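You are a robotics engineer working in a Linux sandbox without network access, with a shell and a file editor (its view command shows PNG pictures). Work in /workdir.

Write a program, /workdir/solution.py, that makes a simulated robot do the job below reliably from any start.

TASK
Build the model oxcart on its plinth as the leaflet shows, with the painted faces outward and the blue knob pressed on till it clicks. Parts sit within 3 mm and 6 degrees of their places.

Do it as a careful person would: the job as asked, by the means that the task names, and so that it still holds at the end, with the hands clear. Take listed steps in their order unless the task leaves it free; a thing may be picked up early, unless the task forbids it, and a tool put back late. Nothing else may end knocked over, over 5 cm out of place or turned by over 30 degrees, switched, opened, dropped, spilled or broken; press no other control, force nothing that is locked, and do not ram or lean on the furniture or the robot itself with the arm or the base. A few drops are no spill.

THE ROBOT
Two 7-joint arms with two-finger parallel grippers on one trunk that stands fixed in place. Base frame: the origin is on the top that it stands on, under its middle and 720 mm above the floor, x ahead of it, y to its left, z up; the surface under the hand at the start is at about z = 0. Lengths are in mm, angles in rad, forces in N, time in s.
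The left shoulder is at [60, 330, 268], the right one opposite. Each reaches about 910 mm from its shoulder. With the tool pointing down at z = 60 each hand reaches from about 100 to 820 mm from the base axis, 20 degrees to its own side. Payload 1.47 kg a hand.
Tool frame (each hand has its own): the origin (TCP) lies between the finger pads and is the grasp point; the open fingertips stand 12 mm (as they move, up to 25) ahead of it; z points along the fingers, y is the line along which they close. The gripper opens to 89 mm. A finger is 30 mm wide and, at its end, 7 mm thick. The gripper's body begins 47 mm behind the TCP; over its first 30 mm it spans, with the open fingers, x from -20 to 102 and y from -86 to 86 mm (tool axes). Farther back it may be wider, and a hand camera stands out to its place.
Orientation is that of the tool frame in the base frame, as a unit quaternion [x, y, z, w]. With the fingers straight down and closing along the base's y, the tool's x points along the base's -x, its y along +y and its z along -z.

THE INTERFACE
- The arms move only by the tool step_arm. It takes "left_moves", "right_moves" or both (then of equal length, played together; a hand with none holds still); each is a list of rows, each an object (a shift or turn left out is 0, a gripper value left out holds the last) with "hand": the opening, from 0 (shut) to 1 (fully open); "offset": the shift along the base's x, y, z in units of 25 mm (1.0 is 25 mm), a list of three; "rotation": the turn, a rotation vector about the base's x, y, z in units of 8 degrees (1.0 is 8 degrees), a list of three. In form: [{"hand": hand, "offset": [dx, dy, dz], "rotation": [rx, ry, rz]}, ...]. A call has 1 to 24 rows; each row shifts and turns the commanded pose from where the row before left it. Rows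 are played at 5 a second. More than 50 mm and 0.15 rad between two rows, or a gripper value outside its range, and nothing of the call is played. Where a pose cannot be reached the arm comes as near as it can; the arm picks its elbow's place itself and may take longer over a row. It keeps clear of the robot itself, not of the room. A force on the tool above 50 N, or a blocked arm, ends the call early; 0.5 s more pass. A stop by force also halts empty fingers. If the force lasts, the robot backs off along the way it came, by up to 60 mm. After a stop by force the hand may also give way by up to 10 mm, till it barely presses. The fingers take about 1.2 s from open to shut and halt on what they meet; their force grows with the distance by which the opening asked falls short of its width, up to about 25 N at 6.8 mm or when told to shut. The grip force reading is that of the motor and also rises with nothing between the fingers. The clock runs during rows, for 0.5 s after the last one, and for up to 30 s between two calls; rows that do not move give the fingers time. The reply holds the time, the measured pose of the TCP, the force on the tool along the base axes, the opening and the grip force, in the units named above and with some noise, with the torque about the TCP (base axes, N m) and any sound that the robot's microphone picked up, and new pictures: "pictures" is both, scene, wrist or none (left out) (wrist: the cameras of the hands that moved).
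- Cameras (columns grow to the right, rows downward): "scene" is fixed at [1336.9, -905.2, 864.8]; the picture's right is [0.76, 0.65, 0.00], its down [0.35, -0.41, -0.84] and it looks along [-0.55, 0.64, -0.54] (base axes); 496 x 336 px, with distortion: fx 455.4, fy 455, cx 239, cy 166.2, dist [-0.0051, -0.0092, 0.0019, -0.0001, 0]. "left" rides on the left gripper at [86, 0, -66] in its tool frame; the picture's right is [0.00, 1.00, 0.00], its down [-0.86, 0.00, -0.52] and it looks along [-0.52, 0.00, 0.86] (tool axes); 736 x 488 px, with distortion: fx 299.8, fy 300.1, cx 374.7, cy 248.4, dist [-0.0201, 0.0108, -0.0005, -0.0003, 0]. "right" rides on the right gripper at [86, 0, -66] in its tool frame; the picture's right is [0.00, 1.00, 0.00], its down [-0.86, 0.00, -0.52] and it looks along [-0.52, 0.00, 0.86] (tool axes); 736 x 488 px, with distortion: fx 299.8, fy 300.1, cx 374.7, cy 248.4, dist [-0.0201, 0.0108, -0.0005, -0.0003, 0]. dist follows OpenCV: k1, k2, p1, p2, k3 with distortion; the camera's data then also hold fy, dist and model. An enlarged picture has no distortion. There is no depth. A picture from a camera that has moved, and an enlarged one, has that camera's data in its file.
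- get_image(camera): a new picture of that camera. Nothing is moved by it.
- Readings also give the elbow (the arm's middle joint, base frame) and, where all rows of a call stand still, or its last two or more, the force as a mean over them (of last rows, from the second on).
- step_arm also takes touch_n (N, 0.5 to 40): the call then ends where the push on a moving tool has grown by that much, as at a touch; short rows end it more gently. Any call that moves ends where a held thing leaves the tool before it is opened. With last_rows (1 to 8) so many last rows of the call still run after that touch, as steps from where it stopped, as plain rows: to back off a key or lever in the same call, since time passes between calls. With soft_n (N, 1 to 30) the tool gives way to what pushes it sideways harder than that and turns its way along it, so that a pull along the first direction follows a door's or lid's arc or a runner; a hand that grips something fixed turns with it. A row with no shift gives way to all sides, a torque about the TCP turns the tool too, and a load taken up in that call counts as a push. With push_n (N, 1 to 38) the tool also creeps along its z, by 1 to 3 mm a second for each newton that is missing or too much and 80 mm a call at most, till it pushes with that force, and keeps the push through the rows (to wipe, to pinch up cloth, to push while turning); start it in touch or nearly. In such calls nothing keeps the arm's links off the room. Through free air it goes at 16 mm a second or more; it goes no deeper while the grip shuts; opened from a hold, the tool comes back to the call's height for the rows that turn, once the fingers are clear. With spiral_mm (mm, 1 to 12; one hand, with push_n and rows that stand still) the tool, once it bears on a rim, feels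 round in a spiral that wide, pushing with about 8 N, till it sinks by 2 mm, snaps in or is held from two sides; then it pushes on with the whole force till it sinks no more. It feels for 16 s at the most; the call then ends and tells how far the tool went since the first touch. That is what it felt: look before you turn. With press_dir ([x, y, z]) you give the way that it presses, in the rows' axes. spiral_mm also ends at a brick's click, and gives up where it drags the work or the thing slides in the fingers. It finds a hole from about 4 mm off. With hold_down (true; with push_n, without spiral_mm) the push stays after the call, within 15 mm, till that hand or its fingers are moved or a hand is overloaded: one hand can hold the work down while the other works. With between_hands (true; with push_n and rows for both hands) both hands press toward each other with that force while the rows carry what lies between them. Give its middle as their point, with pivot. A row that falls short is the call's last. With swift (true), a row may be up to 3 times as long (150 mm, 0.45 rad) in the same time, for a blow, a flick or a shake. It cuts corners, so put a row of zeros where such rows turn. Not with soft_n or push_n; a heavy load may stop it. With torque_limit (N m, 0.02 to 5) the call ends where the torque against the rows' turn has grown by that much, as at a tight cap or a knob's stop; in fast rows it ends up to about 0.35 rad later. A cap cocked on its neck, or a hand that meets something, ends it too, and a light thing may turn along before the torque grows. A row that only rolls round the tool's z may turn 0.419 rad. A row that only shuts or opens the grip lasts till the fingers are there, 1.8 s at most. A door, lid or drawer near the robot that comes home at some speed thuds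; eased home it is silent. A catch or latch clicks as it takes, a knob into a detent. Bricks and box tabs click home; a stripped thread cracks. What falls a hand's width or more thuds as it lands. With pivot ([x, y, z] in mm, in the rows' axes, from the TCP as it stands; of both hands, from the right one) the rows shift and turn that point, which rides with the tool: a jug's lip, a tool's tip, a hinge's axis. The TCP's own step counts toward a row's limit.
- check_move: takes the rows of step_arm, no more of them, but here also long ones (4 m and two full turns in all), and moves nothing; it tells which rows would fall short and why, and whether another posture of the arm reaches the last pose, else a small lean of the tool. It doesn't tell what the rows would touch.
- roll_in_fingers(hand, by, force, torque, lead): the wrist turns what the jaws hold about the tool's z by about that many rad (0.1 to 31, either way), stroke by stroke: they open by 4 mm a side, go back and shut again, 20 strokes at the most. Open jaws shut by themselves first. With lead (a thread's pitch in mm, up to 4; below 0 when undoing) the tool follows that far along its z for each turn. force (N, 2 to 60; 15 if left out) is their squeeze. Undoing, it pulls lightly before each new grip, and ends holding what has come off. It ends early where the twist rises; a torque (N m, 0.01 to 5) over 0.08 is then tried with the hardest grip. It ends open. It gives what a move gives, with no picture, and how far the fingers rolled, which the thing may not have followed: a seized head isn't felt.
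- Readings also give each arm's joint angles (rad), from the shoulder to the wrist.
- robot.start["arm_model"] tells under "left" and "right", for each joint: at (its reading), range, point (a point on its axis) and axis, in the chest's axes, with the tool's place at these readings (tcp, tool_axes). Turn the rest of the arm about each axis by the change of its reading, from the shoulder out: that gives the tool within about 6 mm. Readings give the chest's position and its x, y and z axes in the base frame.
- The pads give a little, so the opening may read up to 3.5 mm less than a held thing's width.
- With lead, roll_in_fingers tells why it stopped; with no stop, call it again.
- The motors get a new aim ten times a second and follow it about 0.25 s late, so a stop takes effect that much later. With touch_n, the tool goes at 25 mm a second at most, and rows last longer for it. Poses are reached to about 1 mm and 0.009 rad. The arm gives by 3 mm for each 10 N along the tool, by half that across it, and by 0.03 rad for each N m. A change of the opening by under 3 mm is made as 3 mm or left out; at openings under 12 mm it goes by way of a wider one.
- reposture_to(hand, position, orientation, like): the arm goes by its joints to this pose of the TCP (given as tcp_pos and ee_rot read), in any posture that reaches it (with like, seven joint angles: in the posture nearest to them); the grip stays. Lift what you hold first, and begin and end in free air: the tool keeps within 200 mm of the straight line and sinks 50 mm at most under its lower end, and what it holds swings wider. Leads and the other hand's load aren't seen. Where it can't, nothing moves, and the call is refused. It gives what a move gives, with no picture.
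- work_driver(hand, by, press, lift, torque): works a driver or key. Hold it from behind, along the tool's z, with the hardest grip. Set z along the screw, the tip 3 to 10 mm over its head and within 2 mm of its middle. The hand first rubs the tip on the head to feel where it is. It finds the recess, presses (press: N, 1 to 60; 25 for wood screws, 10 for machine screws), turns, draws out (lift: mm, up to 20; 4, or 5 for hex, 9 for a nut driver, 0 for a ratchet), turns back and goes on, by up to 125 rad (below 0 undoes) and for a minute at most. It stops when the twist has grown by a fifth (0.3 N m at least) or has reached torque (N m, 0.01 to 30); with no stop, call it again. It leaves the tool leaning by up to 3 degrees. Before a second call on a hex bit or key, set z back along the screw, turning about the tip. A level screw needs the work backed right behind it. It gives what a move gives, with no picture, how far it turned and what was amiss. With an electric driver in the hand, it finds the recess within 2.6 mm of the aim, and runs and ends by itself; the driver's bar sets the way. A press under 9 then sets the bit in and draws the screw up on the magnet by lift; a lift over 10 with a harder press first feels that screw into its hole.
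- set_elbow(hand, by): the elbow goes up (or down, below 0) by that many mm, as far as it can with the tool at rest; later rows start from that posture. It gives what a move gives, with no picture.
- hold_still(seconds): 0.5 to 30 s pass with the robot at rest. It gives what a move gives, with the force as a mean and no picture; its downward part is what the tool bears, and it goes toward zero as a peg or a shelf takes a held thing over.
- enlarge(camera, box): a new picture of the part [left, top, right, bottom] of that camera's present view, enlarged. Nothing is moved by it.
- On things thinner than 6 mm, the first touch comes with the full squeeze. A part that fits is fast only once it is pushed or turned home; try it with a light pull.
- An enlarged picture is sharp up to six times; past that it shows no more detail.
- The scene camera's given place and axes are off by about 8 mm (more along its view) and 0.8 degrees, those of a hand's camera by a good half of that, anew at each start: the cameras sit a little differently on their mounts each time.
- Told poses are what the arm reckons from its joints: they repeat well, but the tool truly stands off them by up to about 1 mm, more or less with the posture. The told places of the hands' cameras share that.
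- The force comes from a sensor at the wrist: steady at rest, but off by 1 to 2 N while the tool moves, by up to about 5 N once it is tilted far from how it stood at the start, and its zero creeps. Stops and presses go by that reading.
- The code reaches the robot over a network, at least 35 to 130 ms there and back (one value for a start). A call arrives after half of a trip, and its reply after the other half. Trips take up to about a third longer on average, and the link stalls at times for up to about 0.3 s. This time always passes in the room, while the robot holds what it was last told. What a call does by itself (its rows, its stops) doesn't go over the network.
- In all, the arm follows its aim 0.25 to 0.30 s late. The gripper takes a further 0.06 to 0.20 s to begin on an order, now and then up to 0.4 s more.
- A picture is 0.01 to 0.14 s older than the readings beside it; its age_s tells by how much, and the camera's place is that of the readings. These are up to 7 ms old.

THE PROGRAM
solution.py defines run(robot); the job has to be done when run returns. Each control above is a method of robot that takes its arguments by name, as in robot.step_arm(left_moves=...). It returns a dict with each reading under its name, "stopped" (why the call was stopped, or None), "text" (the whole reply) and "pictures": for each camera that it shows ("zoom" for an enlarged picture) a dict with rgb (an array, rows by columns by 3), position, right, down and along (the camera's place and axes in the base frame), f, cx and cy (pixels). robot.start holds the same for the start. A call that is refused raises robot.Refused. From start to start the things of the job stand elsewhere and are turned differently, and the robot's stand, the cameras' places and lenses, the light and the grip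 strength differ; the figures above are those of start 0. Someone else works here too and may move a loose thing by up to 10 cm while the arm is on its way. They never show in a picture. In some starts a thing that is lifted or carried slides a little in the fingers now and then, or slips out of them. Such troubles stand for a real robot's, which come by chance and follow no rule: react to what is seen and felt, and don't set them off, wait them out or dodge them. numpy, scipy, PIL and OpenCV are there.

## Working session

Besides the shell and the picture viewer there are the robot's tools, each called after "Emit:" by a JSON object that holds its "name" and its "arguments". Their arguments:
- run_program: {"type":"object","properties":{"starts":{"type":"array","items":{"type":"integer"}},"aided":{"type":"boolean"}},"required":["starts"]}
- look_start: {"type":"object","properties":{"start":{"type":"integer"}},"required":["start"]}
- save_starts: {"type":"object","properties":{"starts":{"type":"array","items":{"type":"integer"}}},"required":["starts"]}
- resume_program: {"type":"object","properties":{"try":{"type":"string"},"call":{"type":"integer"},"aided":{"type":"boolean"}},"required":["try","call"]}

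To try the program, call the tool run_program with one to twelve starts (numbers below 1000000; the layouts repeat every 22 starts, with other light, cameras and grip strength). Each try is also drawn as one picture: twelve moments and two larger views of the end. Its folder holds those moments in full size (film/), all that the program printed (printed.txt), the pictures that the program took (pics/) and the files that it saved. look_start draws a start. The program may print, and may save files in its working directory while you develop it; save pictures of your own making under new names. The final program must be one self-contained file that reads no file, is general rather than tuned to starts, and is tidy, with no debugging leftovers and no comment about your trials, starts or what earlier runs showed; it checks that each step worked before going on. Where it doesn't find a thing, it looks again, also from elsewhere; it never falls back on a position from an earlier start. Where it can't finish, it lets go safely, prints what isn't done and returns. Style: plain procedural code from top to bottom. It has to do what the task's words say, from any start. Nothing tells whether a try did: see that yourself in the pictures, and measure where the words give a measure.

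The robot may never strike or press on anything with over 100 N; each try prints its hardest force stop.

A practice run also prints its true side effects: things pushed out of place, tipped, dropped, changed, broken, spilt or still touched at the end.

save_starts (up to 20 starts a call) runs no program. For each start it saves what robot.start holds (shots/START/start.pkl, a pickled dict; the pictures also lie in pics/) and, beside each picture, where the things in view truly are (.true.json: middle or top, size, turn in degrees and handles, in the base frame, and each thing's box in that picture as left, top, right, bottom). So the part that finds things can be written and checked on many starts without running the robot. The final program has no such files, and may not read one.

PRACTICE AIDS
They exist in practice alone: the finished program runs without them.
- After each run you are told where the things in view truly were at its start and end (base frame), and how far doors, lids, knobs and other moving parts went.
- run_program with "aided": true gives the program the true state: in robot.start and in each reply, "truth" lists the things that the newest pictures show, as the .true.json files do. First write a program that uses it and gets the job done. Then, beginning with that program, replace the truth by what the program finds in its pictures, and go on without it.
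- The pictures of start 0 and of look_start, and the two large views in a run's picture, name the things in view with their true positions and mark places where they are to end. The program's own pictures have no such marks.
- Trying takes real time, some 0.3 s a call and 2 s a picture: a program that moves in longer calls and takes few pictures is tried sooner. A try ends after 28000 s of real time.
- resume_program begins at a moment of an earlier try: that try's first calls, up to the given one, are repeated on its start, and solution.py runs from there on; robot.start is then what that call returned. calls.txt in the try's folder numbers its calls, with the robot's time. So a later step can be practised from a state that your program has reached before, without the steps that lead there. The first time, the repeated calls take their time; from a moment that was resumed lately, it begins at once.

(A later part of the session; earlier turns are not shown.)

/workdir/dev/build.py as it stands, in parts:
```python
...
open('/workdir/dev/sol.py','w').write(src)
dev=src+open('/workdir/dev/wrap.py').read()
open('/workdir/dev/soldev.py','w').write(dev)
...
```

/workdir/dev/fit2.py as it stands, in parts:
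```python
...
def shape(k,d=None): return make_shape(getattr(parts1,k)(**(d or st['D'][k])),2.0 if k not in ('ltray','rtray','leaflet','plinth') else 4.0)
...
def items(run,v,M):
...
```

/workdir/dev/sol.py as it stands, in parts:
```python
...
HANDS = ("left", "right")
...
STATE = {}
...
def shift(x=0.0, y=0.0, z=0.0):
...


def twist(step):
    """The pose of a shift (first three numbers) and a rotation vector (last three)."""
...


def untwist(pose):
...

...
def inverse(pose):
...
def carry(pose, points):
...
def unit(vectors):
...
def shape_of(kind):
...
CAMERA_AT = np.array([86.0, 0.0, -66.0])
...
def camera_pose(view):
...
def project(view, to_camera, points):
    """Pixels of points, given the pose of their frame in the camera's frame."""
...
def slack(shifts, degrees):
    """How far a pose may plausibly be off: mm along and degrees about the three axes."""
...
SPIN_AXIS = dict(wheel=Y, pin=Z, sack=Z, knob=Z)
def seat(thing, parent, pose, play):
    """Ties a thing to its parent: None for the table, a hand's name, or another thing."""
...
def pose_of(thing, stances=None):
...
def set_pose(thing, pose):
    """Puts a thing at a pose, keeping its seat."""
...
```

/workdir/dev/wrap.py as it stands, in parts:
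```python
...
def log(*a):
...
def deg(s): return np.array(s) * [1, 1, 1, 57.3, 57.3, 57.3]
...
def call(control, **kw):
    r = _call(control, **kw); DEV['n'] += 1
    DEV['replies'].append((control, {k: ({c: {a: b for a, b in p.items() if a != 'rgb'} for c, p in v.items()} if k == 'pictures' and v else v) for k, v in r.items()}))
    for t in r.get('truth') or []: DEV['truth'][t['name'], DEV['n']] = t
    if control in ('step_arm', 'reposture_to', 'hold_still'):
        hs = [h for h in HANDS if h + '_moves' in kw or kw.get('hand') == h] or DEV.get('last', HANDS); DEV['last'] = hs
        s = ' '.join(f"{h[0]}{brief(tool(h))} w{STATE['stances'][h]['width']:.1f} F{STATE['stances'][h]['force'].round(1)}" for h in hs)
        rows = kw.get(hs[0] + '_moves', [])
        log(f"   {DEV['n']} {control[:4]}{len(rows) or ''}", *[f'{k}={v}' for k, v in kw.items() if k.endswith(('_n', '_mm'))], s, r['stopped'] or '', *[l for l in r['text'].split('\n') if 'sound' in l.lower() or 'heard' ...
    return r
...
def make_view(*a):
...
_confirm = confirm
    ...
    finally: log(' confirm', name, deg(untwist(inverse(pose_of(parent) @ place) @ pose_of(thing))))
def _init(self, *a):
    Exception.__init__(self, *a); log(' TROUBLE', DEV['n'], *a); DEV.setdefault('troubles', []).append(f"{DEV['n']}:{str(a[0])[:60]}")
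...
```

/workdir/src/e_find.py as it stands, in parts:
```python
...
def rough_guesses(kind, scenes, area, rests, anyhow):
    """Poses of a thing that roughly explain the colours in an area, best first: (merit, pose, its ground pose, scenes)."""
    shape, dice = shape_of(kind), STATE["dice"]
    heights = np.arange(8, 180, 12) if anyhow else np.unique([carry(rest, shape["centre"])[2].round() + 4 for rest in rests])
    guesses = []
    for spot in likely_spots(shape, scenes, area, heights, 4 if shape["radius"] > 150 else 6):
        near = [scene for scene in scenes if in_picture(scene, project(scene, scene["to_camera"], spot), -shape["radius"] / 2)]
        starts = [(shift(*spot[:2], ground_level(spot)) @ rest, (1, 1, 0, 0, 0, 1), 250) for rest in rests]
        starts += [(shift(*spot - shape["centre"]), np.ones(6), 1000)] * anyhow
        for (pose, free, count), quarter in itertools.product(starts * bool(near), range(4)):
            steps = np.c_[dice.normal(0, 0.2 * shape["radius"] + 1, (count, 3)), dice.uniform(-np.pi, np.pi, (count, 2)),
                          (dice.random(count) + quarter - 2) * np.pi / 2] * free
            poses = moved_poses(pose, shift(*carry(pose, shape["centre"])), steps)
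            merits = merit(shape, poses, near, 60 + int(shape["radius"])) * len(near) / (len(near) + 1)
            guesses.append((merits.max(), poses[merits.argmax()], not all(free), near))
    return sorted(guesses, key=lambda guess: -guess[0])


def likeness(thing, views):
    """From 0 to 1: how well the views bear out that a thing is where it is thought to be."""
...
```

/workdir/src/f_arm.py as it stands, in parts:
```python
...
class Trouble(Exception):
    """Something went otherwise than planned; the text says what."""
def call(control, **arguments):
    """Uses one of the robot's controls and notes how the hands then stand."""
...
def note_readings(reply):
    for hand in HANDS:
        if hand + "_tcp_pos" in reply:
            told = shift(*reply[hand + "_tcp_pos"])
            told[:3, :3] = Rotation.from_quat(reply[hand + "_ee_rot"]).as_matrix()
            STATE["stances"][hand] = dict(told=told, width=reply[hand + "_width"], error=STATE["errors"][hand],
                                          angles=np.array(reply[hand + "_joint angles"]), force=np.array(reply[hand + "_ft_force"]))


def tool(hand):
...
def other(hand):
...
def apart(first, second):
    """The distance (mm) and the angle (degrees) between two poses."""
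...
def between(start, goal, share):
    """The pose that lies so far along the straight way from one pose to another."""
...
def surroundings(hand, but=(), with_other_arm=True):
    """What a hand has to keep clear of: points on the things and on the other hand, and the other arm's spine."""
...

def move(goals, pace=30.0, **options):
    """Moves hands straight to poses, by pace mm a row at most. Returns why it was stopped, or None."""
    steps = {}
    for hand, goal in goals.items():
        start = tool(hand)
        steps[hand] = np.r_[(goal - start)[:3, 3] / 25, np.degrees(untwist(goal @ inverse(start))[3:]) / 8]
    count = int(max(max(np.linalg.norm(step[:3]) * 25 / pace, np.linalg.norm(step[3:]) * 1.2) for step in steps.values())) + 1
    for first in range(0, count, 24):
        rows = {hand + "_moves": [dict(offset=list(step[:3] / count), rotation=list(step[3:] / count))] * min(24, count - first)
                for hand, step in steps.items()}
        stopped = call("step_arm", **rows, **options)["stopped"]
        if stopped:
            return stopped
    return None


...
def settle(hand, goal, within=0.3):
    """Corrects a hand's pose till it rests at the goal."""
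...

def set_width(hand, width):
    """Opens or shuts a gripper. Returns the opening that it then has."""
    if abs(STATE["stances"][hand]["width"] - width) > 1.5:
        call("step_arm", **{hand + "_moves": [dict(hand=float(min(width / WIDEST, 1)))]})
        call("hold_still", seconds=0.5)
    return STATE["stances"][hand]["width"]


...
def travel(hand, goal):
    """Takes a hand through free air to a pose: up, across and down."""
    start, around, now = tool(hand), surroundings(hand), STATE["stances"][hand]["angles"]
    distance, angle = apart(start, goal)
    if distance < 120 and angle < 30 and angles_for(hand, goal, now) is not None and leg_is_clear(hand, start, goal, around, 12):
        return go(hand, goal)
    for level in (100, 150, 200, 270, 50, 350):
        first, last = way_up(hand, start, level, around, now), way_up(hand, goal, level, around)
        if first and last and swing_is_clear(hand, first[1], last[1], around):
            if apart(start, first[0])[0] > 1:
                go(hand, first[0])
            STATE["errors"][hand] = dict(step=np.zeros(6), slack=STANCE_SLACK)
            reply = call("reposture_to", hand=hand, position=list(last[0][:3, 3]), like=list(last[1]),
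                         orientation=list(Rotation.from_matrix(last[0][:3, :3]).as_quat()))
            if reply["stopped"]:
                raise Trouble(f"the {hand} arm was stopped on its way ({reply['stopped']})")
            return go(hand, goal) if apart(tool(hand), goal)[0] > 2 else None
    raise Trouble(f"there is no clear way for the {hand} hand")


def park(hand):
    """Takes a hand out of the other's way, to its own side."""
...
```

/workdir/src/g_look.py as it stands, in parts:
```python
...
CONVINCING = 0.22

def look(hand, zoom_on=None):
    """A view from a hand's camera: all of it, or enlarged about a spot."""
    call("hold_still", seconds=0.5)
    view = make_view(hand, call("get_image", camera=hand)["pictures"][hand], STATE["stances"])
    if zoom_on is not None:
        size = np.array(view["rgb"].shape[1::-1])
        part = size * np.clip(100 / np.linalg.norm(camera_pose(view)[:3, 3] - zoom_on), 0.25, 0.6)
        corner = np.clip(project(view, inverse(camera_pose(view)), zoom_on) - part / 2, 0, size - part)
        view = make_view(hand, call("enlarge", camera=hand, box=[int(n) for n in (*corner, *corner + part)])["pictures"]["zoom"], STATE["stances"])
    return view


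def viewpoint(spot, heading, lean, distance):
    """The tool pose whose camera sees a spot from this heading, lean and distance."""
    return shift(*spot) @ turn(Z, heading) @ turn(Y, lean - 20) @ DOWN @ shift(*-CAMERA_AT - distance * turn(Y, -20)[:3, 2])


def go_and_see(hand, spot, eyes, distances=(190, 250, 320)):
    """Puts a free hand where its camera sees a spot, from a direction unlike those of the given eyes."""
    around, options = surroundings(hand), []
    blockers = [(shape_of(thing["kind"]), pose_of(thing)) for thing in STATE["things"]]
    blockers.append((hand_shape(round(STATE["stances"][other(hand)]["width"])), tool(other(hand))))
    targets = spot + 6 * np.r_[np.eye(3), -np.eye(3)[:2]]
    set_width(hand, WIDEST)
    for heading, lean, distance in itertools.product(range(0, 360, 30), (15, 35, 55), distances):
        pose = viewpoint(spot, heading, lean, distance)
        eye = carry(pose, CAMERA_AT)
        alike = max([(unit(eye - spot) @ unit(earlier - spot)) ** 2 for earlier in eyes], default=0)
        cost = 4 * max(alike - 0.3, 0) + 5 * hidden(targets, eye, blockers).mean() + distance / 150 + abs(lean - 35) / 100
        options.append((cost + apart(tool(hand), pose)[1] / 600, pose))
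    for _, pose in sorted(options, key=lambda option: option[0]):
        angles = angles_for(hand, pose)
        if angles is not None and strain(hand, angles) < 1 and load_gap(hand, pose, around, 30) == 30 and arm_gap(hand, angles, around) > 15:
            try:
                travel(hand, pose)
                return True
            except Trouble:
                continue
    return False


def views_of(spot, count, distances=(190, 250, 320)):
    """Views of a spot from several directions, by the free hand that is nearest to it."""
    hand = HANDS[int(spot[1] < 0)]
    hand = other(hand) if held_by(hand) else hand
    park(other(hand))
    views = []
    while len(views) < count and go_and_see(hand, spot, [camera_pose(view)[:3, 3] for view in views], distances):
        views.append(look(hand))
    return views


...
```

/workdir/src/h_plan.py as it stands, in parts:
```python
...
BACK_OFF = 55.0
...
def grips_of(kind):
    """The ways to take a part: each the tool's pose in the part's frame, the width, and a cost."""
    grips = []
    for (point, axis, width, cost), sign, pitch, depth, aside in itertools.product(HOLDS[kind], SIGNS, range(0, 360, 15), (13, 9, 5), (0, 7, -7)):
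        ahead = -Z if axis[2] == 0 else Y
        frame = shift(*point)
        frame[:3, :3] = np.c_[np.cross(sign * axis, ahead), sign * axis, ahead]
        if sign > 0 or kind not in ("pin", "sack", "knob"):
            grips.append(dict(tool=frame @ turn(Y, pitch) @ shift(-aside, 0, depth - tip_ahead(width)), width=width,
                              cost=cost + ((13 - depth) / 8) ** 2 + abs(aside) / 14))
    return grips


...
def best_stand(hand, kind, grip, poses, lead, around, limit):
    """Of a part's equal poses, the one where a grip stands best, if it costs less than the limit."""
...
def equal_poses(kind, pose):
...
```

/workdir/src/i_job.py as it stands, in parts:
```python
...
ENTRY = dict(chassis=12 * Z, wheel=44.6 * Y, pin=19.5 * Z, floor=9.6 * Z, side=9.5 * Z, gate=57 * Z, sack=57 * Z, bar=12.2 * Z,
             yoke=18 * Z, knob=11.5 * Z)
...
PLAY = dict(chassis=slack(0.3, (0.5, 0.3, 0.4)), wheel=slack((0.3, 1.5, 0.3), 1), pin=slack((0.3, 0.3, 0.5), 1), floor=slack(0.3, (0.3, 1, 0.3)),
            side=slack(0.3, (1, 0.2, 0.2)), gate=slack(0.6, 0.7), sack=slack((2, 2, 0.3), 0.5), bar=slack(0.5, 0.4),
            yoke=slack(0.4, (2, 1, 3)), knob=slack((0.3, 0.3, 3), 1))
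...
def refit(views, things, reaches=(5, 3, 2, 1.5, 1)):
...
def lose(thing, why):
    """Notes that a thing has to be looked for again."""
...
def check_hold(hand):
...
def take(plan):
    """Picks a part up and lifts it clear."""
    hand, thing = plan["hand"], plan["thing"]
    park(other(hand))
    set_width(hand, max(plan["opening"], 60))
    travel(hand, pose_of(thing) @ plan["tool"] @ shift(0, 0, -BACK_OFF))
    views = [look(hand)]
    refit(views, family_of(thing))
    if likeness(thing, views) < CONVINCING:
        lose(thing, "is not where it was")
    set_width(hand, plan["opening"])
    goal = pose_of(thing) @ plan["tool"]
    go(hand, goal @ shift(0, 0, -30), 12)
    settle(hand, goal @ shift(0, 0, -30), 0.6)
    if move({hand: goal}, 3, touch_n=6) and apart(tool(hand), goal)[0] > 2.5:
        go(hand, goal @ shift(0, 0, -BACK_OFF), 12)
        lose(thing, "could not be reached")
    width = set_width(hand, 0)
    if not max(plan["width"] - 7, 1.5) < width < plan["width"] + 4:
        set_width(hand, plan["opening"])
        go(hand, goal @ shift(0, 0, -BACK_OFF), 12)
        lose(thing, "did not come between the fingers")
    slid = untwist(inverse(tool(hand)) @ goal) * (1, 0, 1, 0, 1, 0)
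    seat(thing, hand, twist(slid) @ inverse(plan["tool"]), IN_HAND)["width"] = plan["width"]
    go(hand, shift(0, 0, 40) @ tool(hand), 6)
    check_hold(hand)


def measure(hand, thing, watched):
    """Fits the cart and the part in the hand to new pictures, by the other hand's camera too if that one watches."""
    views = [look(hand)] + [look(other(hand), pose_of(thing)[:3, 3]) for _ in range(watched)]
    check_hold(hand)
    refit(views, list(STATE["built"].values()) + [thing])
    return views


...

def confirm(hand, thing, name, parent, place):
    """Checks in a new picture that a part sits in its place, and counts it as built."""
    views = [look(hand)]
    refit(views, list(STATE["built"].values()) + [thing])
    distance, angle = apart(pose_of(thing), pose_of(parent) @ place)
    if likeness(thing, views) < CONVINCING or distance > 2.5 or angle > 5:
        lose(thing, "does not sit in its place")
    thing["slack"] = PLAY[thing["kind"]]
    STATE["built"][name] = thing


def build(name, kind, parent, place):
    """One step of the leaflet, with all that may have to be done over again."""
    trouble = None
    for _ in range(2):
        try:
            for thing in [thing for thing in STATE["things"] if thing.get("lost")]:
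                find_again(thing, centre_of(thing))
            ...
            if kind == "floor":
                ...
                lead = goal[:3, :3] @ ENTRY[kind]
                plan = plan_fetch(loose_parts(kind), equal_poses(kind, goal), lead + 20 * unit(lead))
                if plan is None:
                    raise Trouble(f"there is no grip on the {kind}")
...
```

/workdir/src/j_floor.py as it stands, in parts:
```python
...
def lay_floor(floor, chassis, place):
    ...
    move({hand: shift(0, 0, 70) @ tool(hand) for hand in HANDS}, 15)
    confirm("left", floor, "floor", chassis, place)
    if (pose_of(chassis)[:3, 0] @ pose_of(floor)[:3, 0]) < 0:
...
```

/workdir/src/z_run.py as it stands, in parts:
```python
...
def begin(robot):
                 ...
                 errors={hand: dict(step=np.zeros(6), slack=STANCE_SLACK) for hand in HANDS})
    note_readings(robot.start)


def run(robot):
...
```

```bash
cd /workdir; export OMP_NUM_THREADS=1; python - <<'E'
p='src/f_arm.py'; s=open(p).read()
i=s.index('def move('); j=s.index('def set_width(')
s=s[:i]+'''def aim_of(hand):
    """Where a hand has been told to be. It rests within a millimetre of that, unless something holds it back."""
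    return STATE["aims"][hand] @ twist(STATE["errors"][hand]["step"])


def move(goals, pace=30.0, **options):
    """Moves hands straight to poses, by pace mm a row at most. Returns why it was stopped, or None."""
    starts = {hand: STATE["aims"][hand] for hand in goals}
    ends = {hand: goal @ inverse(twist(STATE["errors"][hand]["step"])) for hand, goal in goals.items()}
    steps = {hand: np.r_[(ends[hand] - starts[hand])[:3, 3] / 25, np.degrees(untwist(ends[hand] @ inverse(starts[hand]))[3:]) / 8] for hand in goals}
    count = int(max(max(np.linalg.norm(step[:3]) * 25 / pace, np.linalg.norm(step[3:]) * 1.2) for step in steps.values())) + 1
    for first in range(0, count, 24):
        rows = {hand + "_moves": [dict(offset=list(step[:3] / count), rotation=list(step[3:] / count))] * min(24, count - first)
                for hand, step in steps.items()}
        stopped = call("step_arm", **rows, **options)["stopped"]
        if stopped:
            for hand, step in steps.items():
                told = STATE["stances"][hand]["told"]
                share = (told - starts[hand])[:3, 3] @ step[:3] / (25 * step[:3] @ step[:3] + 1e-6)
                on_line = between(starts[hand], ends[hand], share)
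                STATE["aims"][hand] = on_line if "row's line" in stopped else told
            return stopped
    STATE["aims"].update(ends)
    return None


def go(hand, goal, pace=30.0):
    """Moves a hand straight to a pose through free air."""
    for _ in range(2):
        stopped = move({hand: goal}, pace)
        if stopped:
            raise Trouble(f"the {hand} hand was {stopped}")
        if max(apart(tool(hand), goal)) < 2.5:
            return
        STATE["aims"][hand] = STATE["stances"][hand]["told"]
    if max(apart(tool(hand), goal)) > 6:
        raise Trouble(f"the {hand} hand does not reach its place")


'''+s[j:]
s=s.replace('''force=np.array(reply[hand + "_ft_force"]))''','''
                                          force=np.array(reply.get(hand + "_mean force", reply[hand + "_ft_force"])))''').replace('"]), \n','"]),\n')
s=s.replace('''            if reply["stopped"]:
                raise Trouble(f"the {hand} arm was stopped on its way ({reply['stopped']})")
            return go(hand, goal) if apart(tool(hand), goal)[0] > 2 else None''','''            STATE["aims"][hand] = STATE["stances"][hand]["told"] if reply["stopped"] else last[0]
            if reply["stopped"]:
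                raise Trouble(f"the {hand} arm was {reply['stopped']}")
            return go(hand, goal) if apart(last[0], goal)[0] > 0.5 else None''')
open(p,'w').write(s)

p='src/z_run.py'; s=open(p).read()
s=s.replace('''    note_readings(robot.start)
''','''    note_readings(robot.start)
    STATE.update(lenses={}, aims={hand: STATE["stances"][hand]["told"] for hand in HANDS})
''')
open(p,'w').write(s)

p='src/e_find.py'; s=open(p).read()
s=s.replace('1000)] * anyhow','1000)] * bool(anyhow)')
open(p,'w').write(s)

p='src/g_look.py'; s=open(p).read()
i=s.index('def look('); j=s.index('def viewpoint(')
s=s[:i]+'''def look(hand, zoom_on=None):
    """A view from a hand's camera: all of it, or enlarged about a spot."""
    call("hold_still", seconds=0.5)
    if zoom_on is None:
        view = make_view(hand, call("get_image", camera=hand)["pictures"][hand], STATE["stances"])
        STATE["lenses"][hand] = dict(hand=hand, lens=view["lens"], on_tool=view["on_tool"], size=np.array(view["rgb"].shape[1::-1]))
        return view
    whole = dict(STATE["lenses"][hand], stances=STATE["stances"])
    part = whole["size"] * np.clip(100 / np.linalg.norm(camera_pose(whole)[:3, 3] - zoom_on), 0.25, 0.6)
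    corner = np.clip(project(whole, inverse(camera_pose(whole)), zoom_on) - part / 2, 0, whole["size"] - part)
    return make_view(hand, call("enlarge", camera=hand, box=[int(n) for n in (*corner, *corner + part)])["pictures"]["zoom"], STATE["stances"])


'''+s[j:]
s=s.replace('''def go_and_see(hand, spot, eyes, distances=(190, 250, 320)):
    """Puts a free hand where its camera sees a spot, from a direction unlike those of the given eyes."""
    around, options = surroundings(hand), []
    blockers = [(shape_of(thing["kind"]), pose_of(thing)) for thing in STATE["things"]]
''','''def go_and_see(hand, targets, eyes, distances):
    """Puts a free hand where its camera sees these points, from a direction unlike those of the given eyes."""
    around, options, spot = surroundings(hand), [], targets.mean(0)
    blockers = [(shape_of(thing["kind"]), pose_of(thing)) for thing in STATE["things"] if thing["parent"] != other(hand)]
''').replace('''    targets = spot + 6 * np.r_[np.eye(3), -np.eye(3)[:2]]
''','').replace('go_and_see(hand, spot, [camera','go_and_see(hand, spot + 6 * np.r_[np.eye(3), -np.eye(3)[:2]], [camera')
open(p,'w').write(s)

p='src/h_plan.py'; s=open(p).read()
s=s.replace('''        if sign > 0 or kind not in ("pin", "sack", "knob"):
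''','''        if pitch == 0 if kind == "wheel" and axis is Y else sign > 0 or kind not in SPIN_AXIS:
''')
open(p,'w').write(s)

p='src/i_job.py'; s=open(p).read()
s=s.replace('''    settle(hand, goal @ shift(0, 0, -30), 0.6)
''','')
s=s.replace('go(hand, shift(0, 0, 40) @ tool(hand), 6)','go(hand, shift(0, 0, 40) @ aim_of(hand), 6)')
i=s.index('def measure('); j=s.index('def build(')
s=s[:i]+'''def watch_cart(hand, thing, spot):
    """Fits the cart and a part at it to new pictures. With a spot, the other hand's camera looks there too."""
    views = [look(hand)] + ([] if spot is None else [look(other(hand), spot)])
    check_hold(hand)
    refit(views, list(STATE["built"].values()) + [thing])
    return views


def push_home(hand, kind, aim, way):
    """Pushes the part in a hand along the way into its place. Returns how far short of it the part stays."""
    move({hand: aim(-1.0 if kind != "wheel" else 0.0)}, 1.5, touch_n=4)
    call("hold_still", seconds=0.5)
    return (aim(0) - tool(hand))[:3, 3] @ way


def insert(hand, thing, name, parent, place):
    """Carries the part in a hand to its place on the cart and pushes it home."""
    kind = thing["kind"]
    lead = (pose_of(parent) @ place)[:3, :3] @ ENTRY[kind]
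    grip = dict(tool=inverse(pose_of(thing)) @ tool(hand), width=thing["width"])
    stand = best_stand(hand, kind, grip, equal_poses(kind, pose_of(parent) @ place), lead + 15 * Z, surroundings(hand, (), False), 25)
    if stand["pose"] is None:
        raise Trouble(f"the {kind} cannot be set in with this grip")
    place = inverse(pose_of(parent)) @ stand["pose"]
    depth = np.linalg.norm(lead)

    def aim(short):
        return pose_of(parent) @ place @ shift(*short * unit(ENTRY[kind])) @ inverse(pose_of(thing)) @ tool(hand)

    park(other(hand))
    travel(hand, shift(0, 0, 18) @ aim(depth + 4))
    targets = np.r_[carry(stand["pose"] @ shift(*ENTRY[kind]), shape_of(kind)["skin"][:30, :3]), [stand["pose"][:3, 3] + lead + Z] * 10]
    spot = targets.mean(0) if go_and_see(other(hand), targets, [carry(tool(hand), CAMERA_AT)], (250, 320, 390)) else None
    watch_cart(hand, thing, spot)
    for attempt in range(3):
        go(hand, aim(depth + 4), 8)
        watch_cart(hand, thing, spot)
        go(hand, aim(depth + 3), 8)
        if push_home(hand, kind, aim, -unit(lead)) < 1.5:
            break
        watch_cart(hand, thing, spot)
    last = pose_of(thing)
    set_width(hand, stand["opening"])
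    set_pose(seat(thing, parent, place, slack(3, 4)), last)
    go(hand, aim_of(hand) @ shift(0, 0, -BACK_OFF), 10)
    set_width(hand, 60)
    confirm(hand, thing, name, spot)


def confirm(hand, thing, name, spot):
    """Checks in new pictures that a part sits in its place, and counts it as built."""
    views = watch_cart(hand, thing, spot)
    distance, angle = apart(twist(thing["step"]), np.eye(4))
    if likeness(thing, views) < CONVINCING or distance > 2.5 or angle > 5:
        lose(thing, "does not sit in its place")
    thing["slack"] = PLAY[thing["kind"]]
    STATE["built"][name] = thing


'''+s[j:]
s=s.replace('lead + 20 * unit(lead))\n','lead + 15 * Z)\n')
open(p,'w').write(s)

p='src/j_floor.py'; s=open(p).read()
s=s.replace('@ tool(hand)','@ aim_of(hand)').replace('confirm("left", floor, "floor", chassis, place)','confirm("left", floor, "floor", None)')
open(p,'w').write(s)

p='dev/wrap.py'; s=open(p).read()
i=s.index('def confirm('); j=s.index('def _init')
s=s[:i]+'''def confirm(hand, thing, name, spot):
    goal = pose_of(dict(thing, step=np.zeros(6)))
    try: return _confirm(hand, thing, name, spot)
    finally: log(' confirm', name, deg(thing['step']))
_push_home = push_home
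def push_home(hand, kind, aim, way):
    log('  before', deg(untwist(inverse(aim(0)) @ tool(hand))).round(1))
    left = _push_home(hand, kind, aim, way)
    log('  after', deg(untwist(inverse(aim(0)) @ tool(hand))).round(1), 'left %.1f' % left); return left
'''+s[j:]
s=s.replace("r['stopped'] or ''","(r['stopped'] or '')[:75].replace(' hand): the force on the tool changed by as much','')")
open(p,'w').write(s)
E
cd dev; python build.py dev until=left_side
```

```text
(no output)
```

Emit:
{"name": "run_program", "arguments": {"starts": [0]}}

```text
start 0: the program ran to its end; ended at 472 s after 276 calls; force stops 0; side effects: none; picture: runs/013_start0/film.png
truly, at the start (base frame, mm): dark plinth middle [472.0, -18.0, 37.0], turned 88.0 degrees; red chassis middle [488.0, -289.0, 40.0], turned 92.0 degrees; painted wheel middle [513.0, -373.0, 63.0], turned -178.0 degrees; brass linchpin middle [664.0, -118.0, 21.0], turned -145.0 degrees; painted wheel middle [507.0, -202.0, 63.0], turned 2.0 degrees; brass linchpin middle [678.0, -12.0, 21.0], turned -22.0 degrees; cart floor middle [447.0, 161.0, 21.0], turned 90.0 degrees; painted cart side middle [450.0, 268.0, 50.0], turned -90.0 degrees; painted cart side middle [450.0, 313.0, 50.0], turned 90.0 degrees; painted end gate middle [414.0, 363.0, 37.0], turned -180.0 degrees; painted end gate middle [514.0, 364.0, 37.0], turned -180.0 degrees; little coffee sack middle [454.0, 473.0, 37.0], turned -59.0 degrees; little coffee sack middle [603.0, 411.0, 40.0], turned -154.0 degrees; yellow tie bar middle [561.0, 186.0, 14.0], turned 90.0 degrees; yellow tie bar middle [603.0, 186.0, 14.0], turned 90.0 degrees; green yoke middle [648.0, 186.0, 20.0], turned 90.0 degrees
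truly, at the end (base frame, mm): dark plinth middle [472.0, -18.0, 37.0], turned 88.0 degrees; red chassis middle [510.0, -21.0, 85.0], turned 88.0 degrees; painted wheel middle [419.0, -83.0, 71.0], turned 178.0 degrees; brass linchpin middle [419.0, -104.0, 81.0], turned 178.0 degrees; painted wheel middle [425.0, 49.0, 71.0], turned -3.0 degrees; brass linchpin middle [426.0, 69.0, 80.0], turned -14.0 degrees; cart floor middle [463.0, 160.0, 21.0], turned 91.0 degrees; painted cart side middle [450.0, 268.0, 50.0], turned -90.0 degrees; painted cart side middle [450.0, 313.0, 50.0], turned 90.0 degrees; painted end gate middle [414.0, 363.0, 37.0], turned -180.0 degrees; painted end gate middle [514.0, 364.0, 37.0], turned -180.0 degrees; little coffee sack middle [454.0, 473.0, 37.0], turned -59.0 degrees; little coffee sack middle [603.0, 411.0, 40.0], turned -154.0 degrees; yellow tie bar middle [561.0, 186.0, 14.0], turned 90.0 degrees; yellow tie bar middle [603.0, 186.0, 14.0], turned 90.0 degrees; green yoke middle [648.0, 186.0, 20.0], turned 90.0 degrees
], parent, place)
  File "solution.py", line 1431, in lay_floor
    drag_floor(floor)
    ~~~~~~~~~~^^^^^^^
  File "solution.py", line 1406, in drag_floor
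    way = 25 - (inverse(pose_of(tray)) @ pose_of(floor))[0, 3]
                        ~~~~~~~^^^^^^
  File "solution.py", line 383, in pose_of
    return step_frame(thing, stances) @ twist(thing["step"]) @ shift(*-thing["seat"][:3, 3]) @ thing["seat"]
           ~~~~~~~~~~^^^^^^^^^^^^^^^^
  File "solution.py", line 372, in step_frame
    parent = thing["parent"]
             ~~~~~^^^^^^^^^^
TypeError: 'NoneType' object is not subscriptable

built 5 calls 276 cpu 122 259:the floor is not where it was
```

```bash
cd /workdir/runs/013_start0; grep -v "^   " log.txt | sed -n '14,$p' | sed 's/wheel_tray\[[^]]*\]\[[^]]*\]//' | cut -c1-190 | head -70
```

```text
== chassis call 50 cpu 80
 take right [ 399.3 -291.9   26.4    2.1    0.1] tool [ 441.3 -290.3   41.3    2.1    0.1] cost 0.08 open 34 cpu 80
  fit [56]  chassis[-0.1  0.1  0.4  0.  -0.2 -0. ][  0.98   0.81 375.  ] wheel[ 0.3 -0.2  0.9  0.2  0.4 -0.2][  0.92   0.91 168.  ]
  fit [69, 71] plinth[-0.3  0.1  0.  -0.  -0.1  0. ][  0.91   0.77 283.  ] chassis[ 0.2 -0.1 -0.2  0.1  0.2  0.1][  0.96   0.76 750.  ]
  fit [74, 76] plinth[-0.1 -0.2  0.   0.   0.   0. ][  0.92   0.74 209.  ] chassis[-0.1  0.2 -0.2  0.  -0.  -0. ][  0.96   0.75 726.  ]
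  before [  0.3  -0.3 -15.4  -0.   -0.1   0.1]
  after [-0.2 -0.2  0.6 -0.  -0.2 -0. ] left -0.6
  fit [86, 88] plinth[-0.1  0.1  0.   0.   0.  -0. ][  0.89   0.75 208.  ] chassis[ 0.2  0.1  0.   0.2  0.  -0.1][  0.98   0.82 849.  ]
 confirm chassis [ 0.03  0.16 -0.38  0.12  0.21 -0.05]
== left wheel call 88 cpu 82
 take right [ 507.1 -202.8   63.4    1.7    0.4] tool [ 506.8 -203.   120.3    1.7    0.4] cost 0.25 open 29.4 cpu 83
  fit [92]  wheel[-0.1 -0.  -0.9 -0.4  0.3  0.4][  0.96   0.62 229.  ] wheel[ 0.5  0.6 -0.6 -0.1 -0.3 -0.6][  0.94   0.84 285.  ]
  fit [105, 107] plinth[ 0.3 -0.6 -0.  -0.1 -0.1 -0.1][  0.88   0.68 258.  ] wheel[-0.1 -0.2  0.7 -0.3  0.  -0.1][  0.92   0.64 399.  ]
  fit [110, 112] plinth[-0.  -0.1  0.  -0.   0.1 -0.1][  0.87   0.67 252.  ] wheel[-0.1  0.1 -0.1  0.1 -0.   0.1][  0.91   0.66 382.  ]
  before [ -0.  -47.4   0.3   0.    0.1  -0.2]
  after [ 1.6  0.  -0.2  0.   0.1 -0.2] left -0.0
  fit [123, 125] plinth[ 0.1  0.1 -0.   0.2  0.1 -0.1][  0.91   0.68 290.  ] wheel[-0.1  0.  -1.  -0.5 -0.  -0.1][  0.92   0.63 432.  ]
 confirm left wheel [ 0.02  0.37 -0.91 -0.53 -0.11  1.19]
== right wheel call 125 cpu 84
 take right [ 512.9 -373.    62.8 -178.1    0.4] tool [ 512.9 -373.5  119.7    1.9    0.4] cost 0.00 open 29.4 cpu 84
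  fit [129]  wheel[-0.1 -0.2 -0.3  0.6 -0.   0.3][  0.98   0.63 213.  ]
  fit [142, 144] plinth[-0.  -0.1  0.   0.   0.   0.1][  0.88   0.68 128.  ] wheel[-0.9  0.1  0.8 -0.2 -0.   0.6][  0.91   0.81 493.  ]
  fit [147, 149] plinth[-0.   0.1 -0.   0.  -0.   0. ][  0.9    0.67 127.  ] wheel[-0.  -0.2  0.   0.   0.  -0.1][  0.92   0.78 474.  ]
  before [ 0.9 47.6  0.   0.2 -0.2 -0.1]
  after [ 0.8 -0.5 -0.1  0.2 -0.2 -0.1] left -0.5
  fit [160, 162] plinth[-0.   0.6  0.  -0.1 -0.   0.1][  0.93   0.6  128.  ] wheel[ 0.  -0.2 -1.2  0.3 -0.1 -0. ][  0.92   0.77 500.  ]
 confirm right wheel [ 0.15  0.33 -0.89 -0.16  0.18 -0.32]
== left pin call 162 cpu 86
 take left [678.5 -11.7   0.4 167.5   0.5] tool [ 680.6    0.2   48.9 -102.6   15.2] cost 2.37 open 30.8 cpu 109
  fit [169] pin[ 0.3 -1.6 -0.4 -1.2 -0.6  0. ][ 0.81  0.52 38.  ]
  fit [184, 186] plinth[-0.1  0.1 -0.  -0.1  0.  -0.1][  0.89   0.76 204.  ] pin[ 0.1  1.2  0.2  0.3  0.  -0. ][ 0.8  0.6 84. ]
  fit [189, 191] plinth[ 0.2 -0.  -0.  -0.  -0.   0. ][  0.89   0.77 186.  ] pin[ 0.   0.3 -0.   0.5 -0.  -0. ][ 0.71  0.56 63.  ]
  before [  6.3  -0.1 -21.7  -0.1  -0.   -0.1]
  after [-0.2 -0.5  0.8 -0.1 -0.  -0.1] left -0.8
  fit [201, 203] plinth[-0.1 -0.  -0.  -0.   0.   0. ][  0.93   0.78 231.  ] pin[ 0.1  0.3  0.5  0.1 -2.2  0. ][ 0.9   0.66 78.  ]
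 confirm left pin [ 0.52 -0.28 -0.48 -0.14  2.28  0.08]
== right pin call 203 cpu 111
 take right [ 664.4 -117.9    0.3  154.9    0.5] tool [ 670.9 -127.4   48.9  -55.1   14.5] cost 2.17 open 30.8 cpu 117
  fit [210] pin[ 2.  -0.8 -0.7 -0.5 -1.   0. ][ 0.94  0.74 60.  ]
  fit [225, 227] plinth[ 0.4  0.6  0.   0.2 -0.   0. ][  0.97   0.69 188.  ] pin[-0.7  0.2 -0.1  0.2  0.4 -0. ][  0.69   0.33 104.  ]
  fit [230, 232] plinth[ 0.1  0.1  0.  -0.   0.  -0. ][  0.97   0.73 188.  ] pin[ 0.4 -0.3  0.  -0.3 -1.   0. ][  0.69   0.41 104.  ]
  before [ -5.8   0.2 -22.2   0.1  -0.   -0.2]
  after [ 0.4 -0.5  0.7  0.1 -0.  -0.2] left -0.8
  fit [242, 244] plinth[-0.1 -0.2 -0.   0.1  0.1  0. ][  0.98   0.73 191.  ] pin[ 0.1  1.2  0.8  3.3 -1.4  0.1][ 0.88  0.62 69.  ]
 confirm right pin [-0.7  -0.26  0.39 -0.59  3.27  0.17]
== floor call 244 cpu 119
  fit [251] body_tray[ 0.1  0.1  0.  -0.1 -0.  -0. ][  0.94   0.74 186.  ] gate[-0.2  0.1 -0.3  0.1  0.5  0.4][0. 0. 0.]
  fit [259] body_tray[ 0.1  0.2  0.1  0.1  0.1 -0. ][  0.97   0.72 194.  ] gate[ 0.1  0.2  0.3  0.1  0.1 -0. ][0. 0. 0.]
 TROUBLE 259 the floor is not where it was
 search floor 3 0.55[463. 160.  15.   0.   1.] 0.54[ 463.  160.   15. -180.    1.] 0.53[ 463.  160.   16. -180.    1.] cpu 122
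  fit [276] floor[-0.3  0.5 -0.8  1.   0.   0.2][  0.99   0.43 474.  ]
Traceback (most recent call last):
  File "solution.py", line 1571, in run
  File "solution.py", line 1490, in run
  File "solution.py", line 1562, in build
  File "solution.py", line 1371, in build
  File "solution.py", line 1431, in lay_floor
  File "solution.py", line 1406, in drag_floor
  File "solution.py", line 383, in pose_of
  File "solution.py", line 372, in step_frame
TypeError: 'NoneType' object is not subscriptable
```

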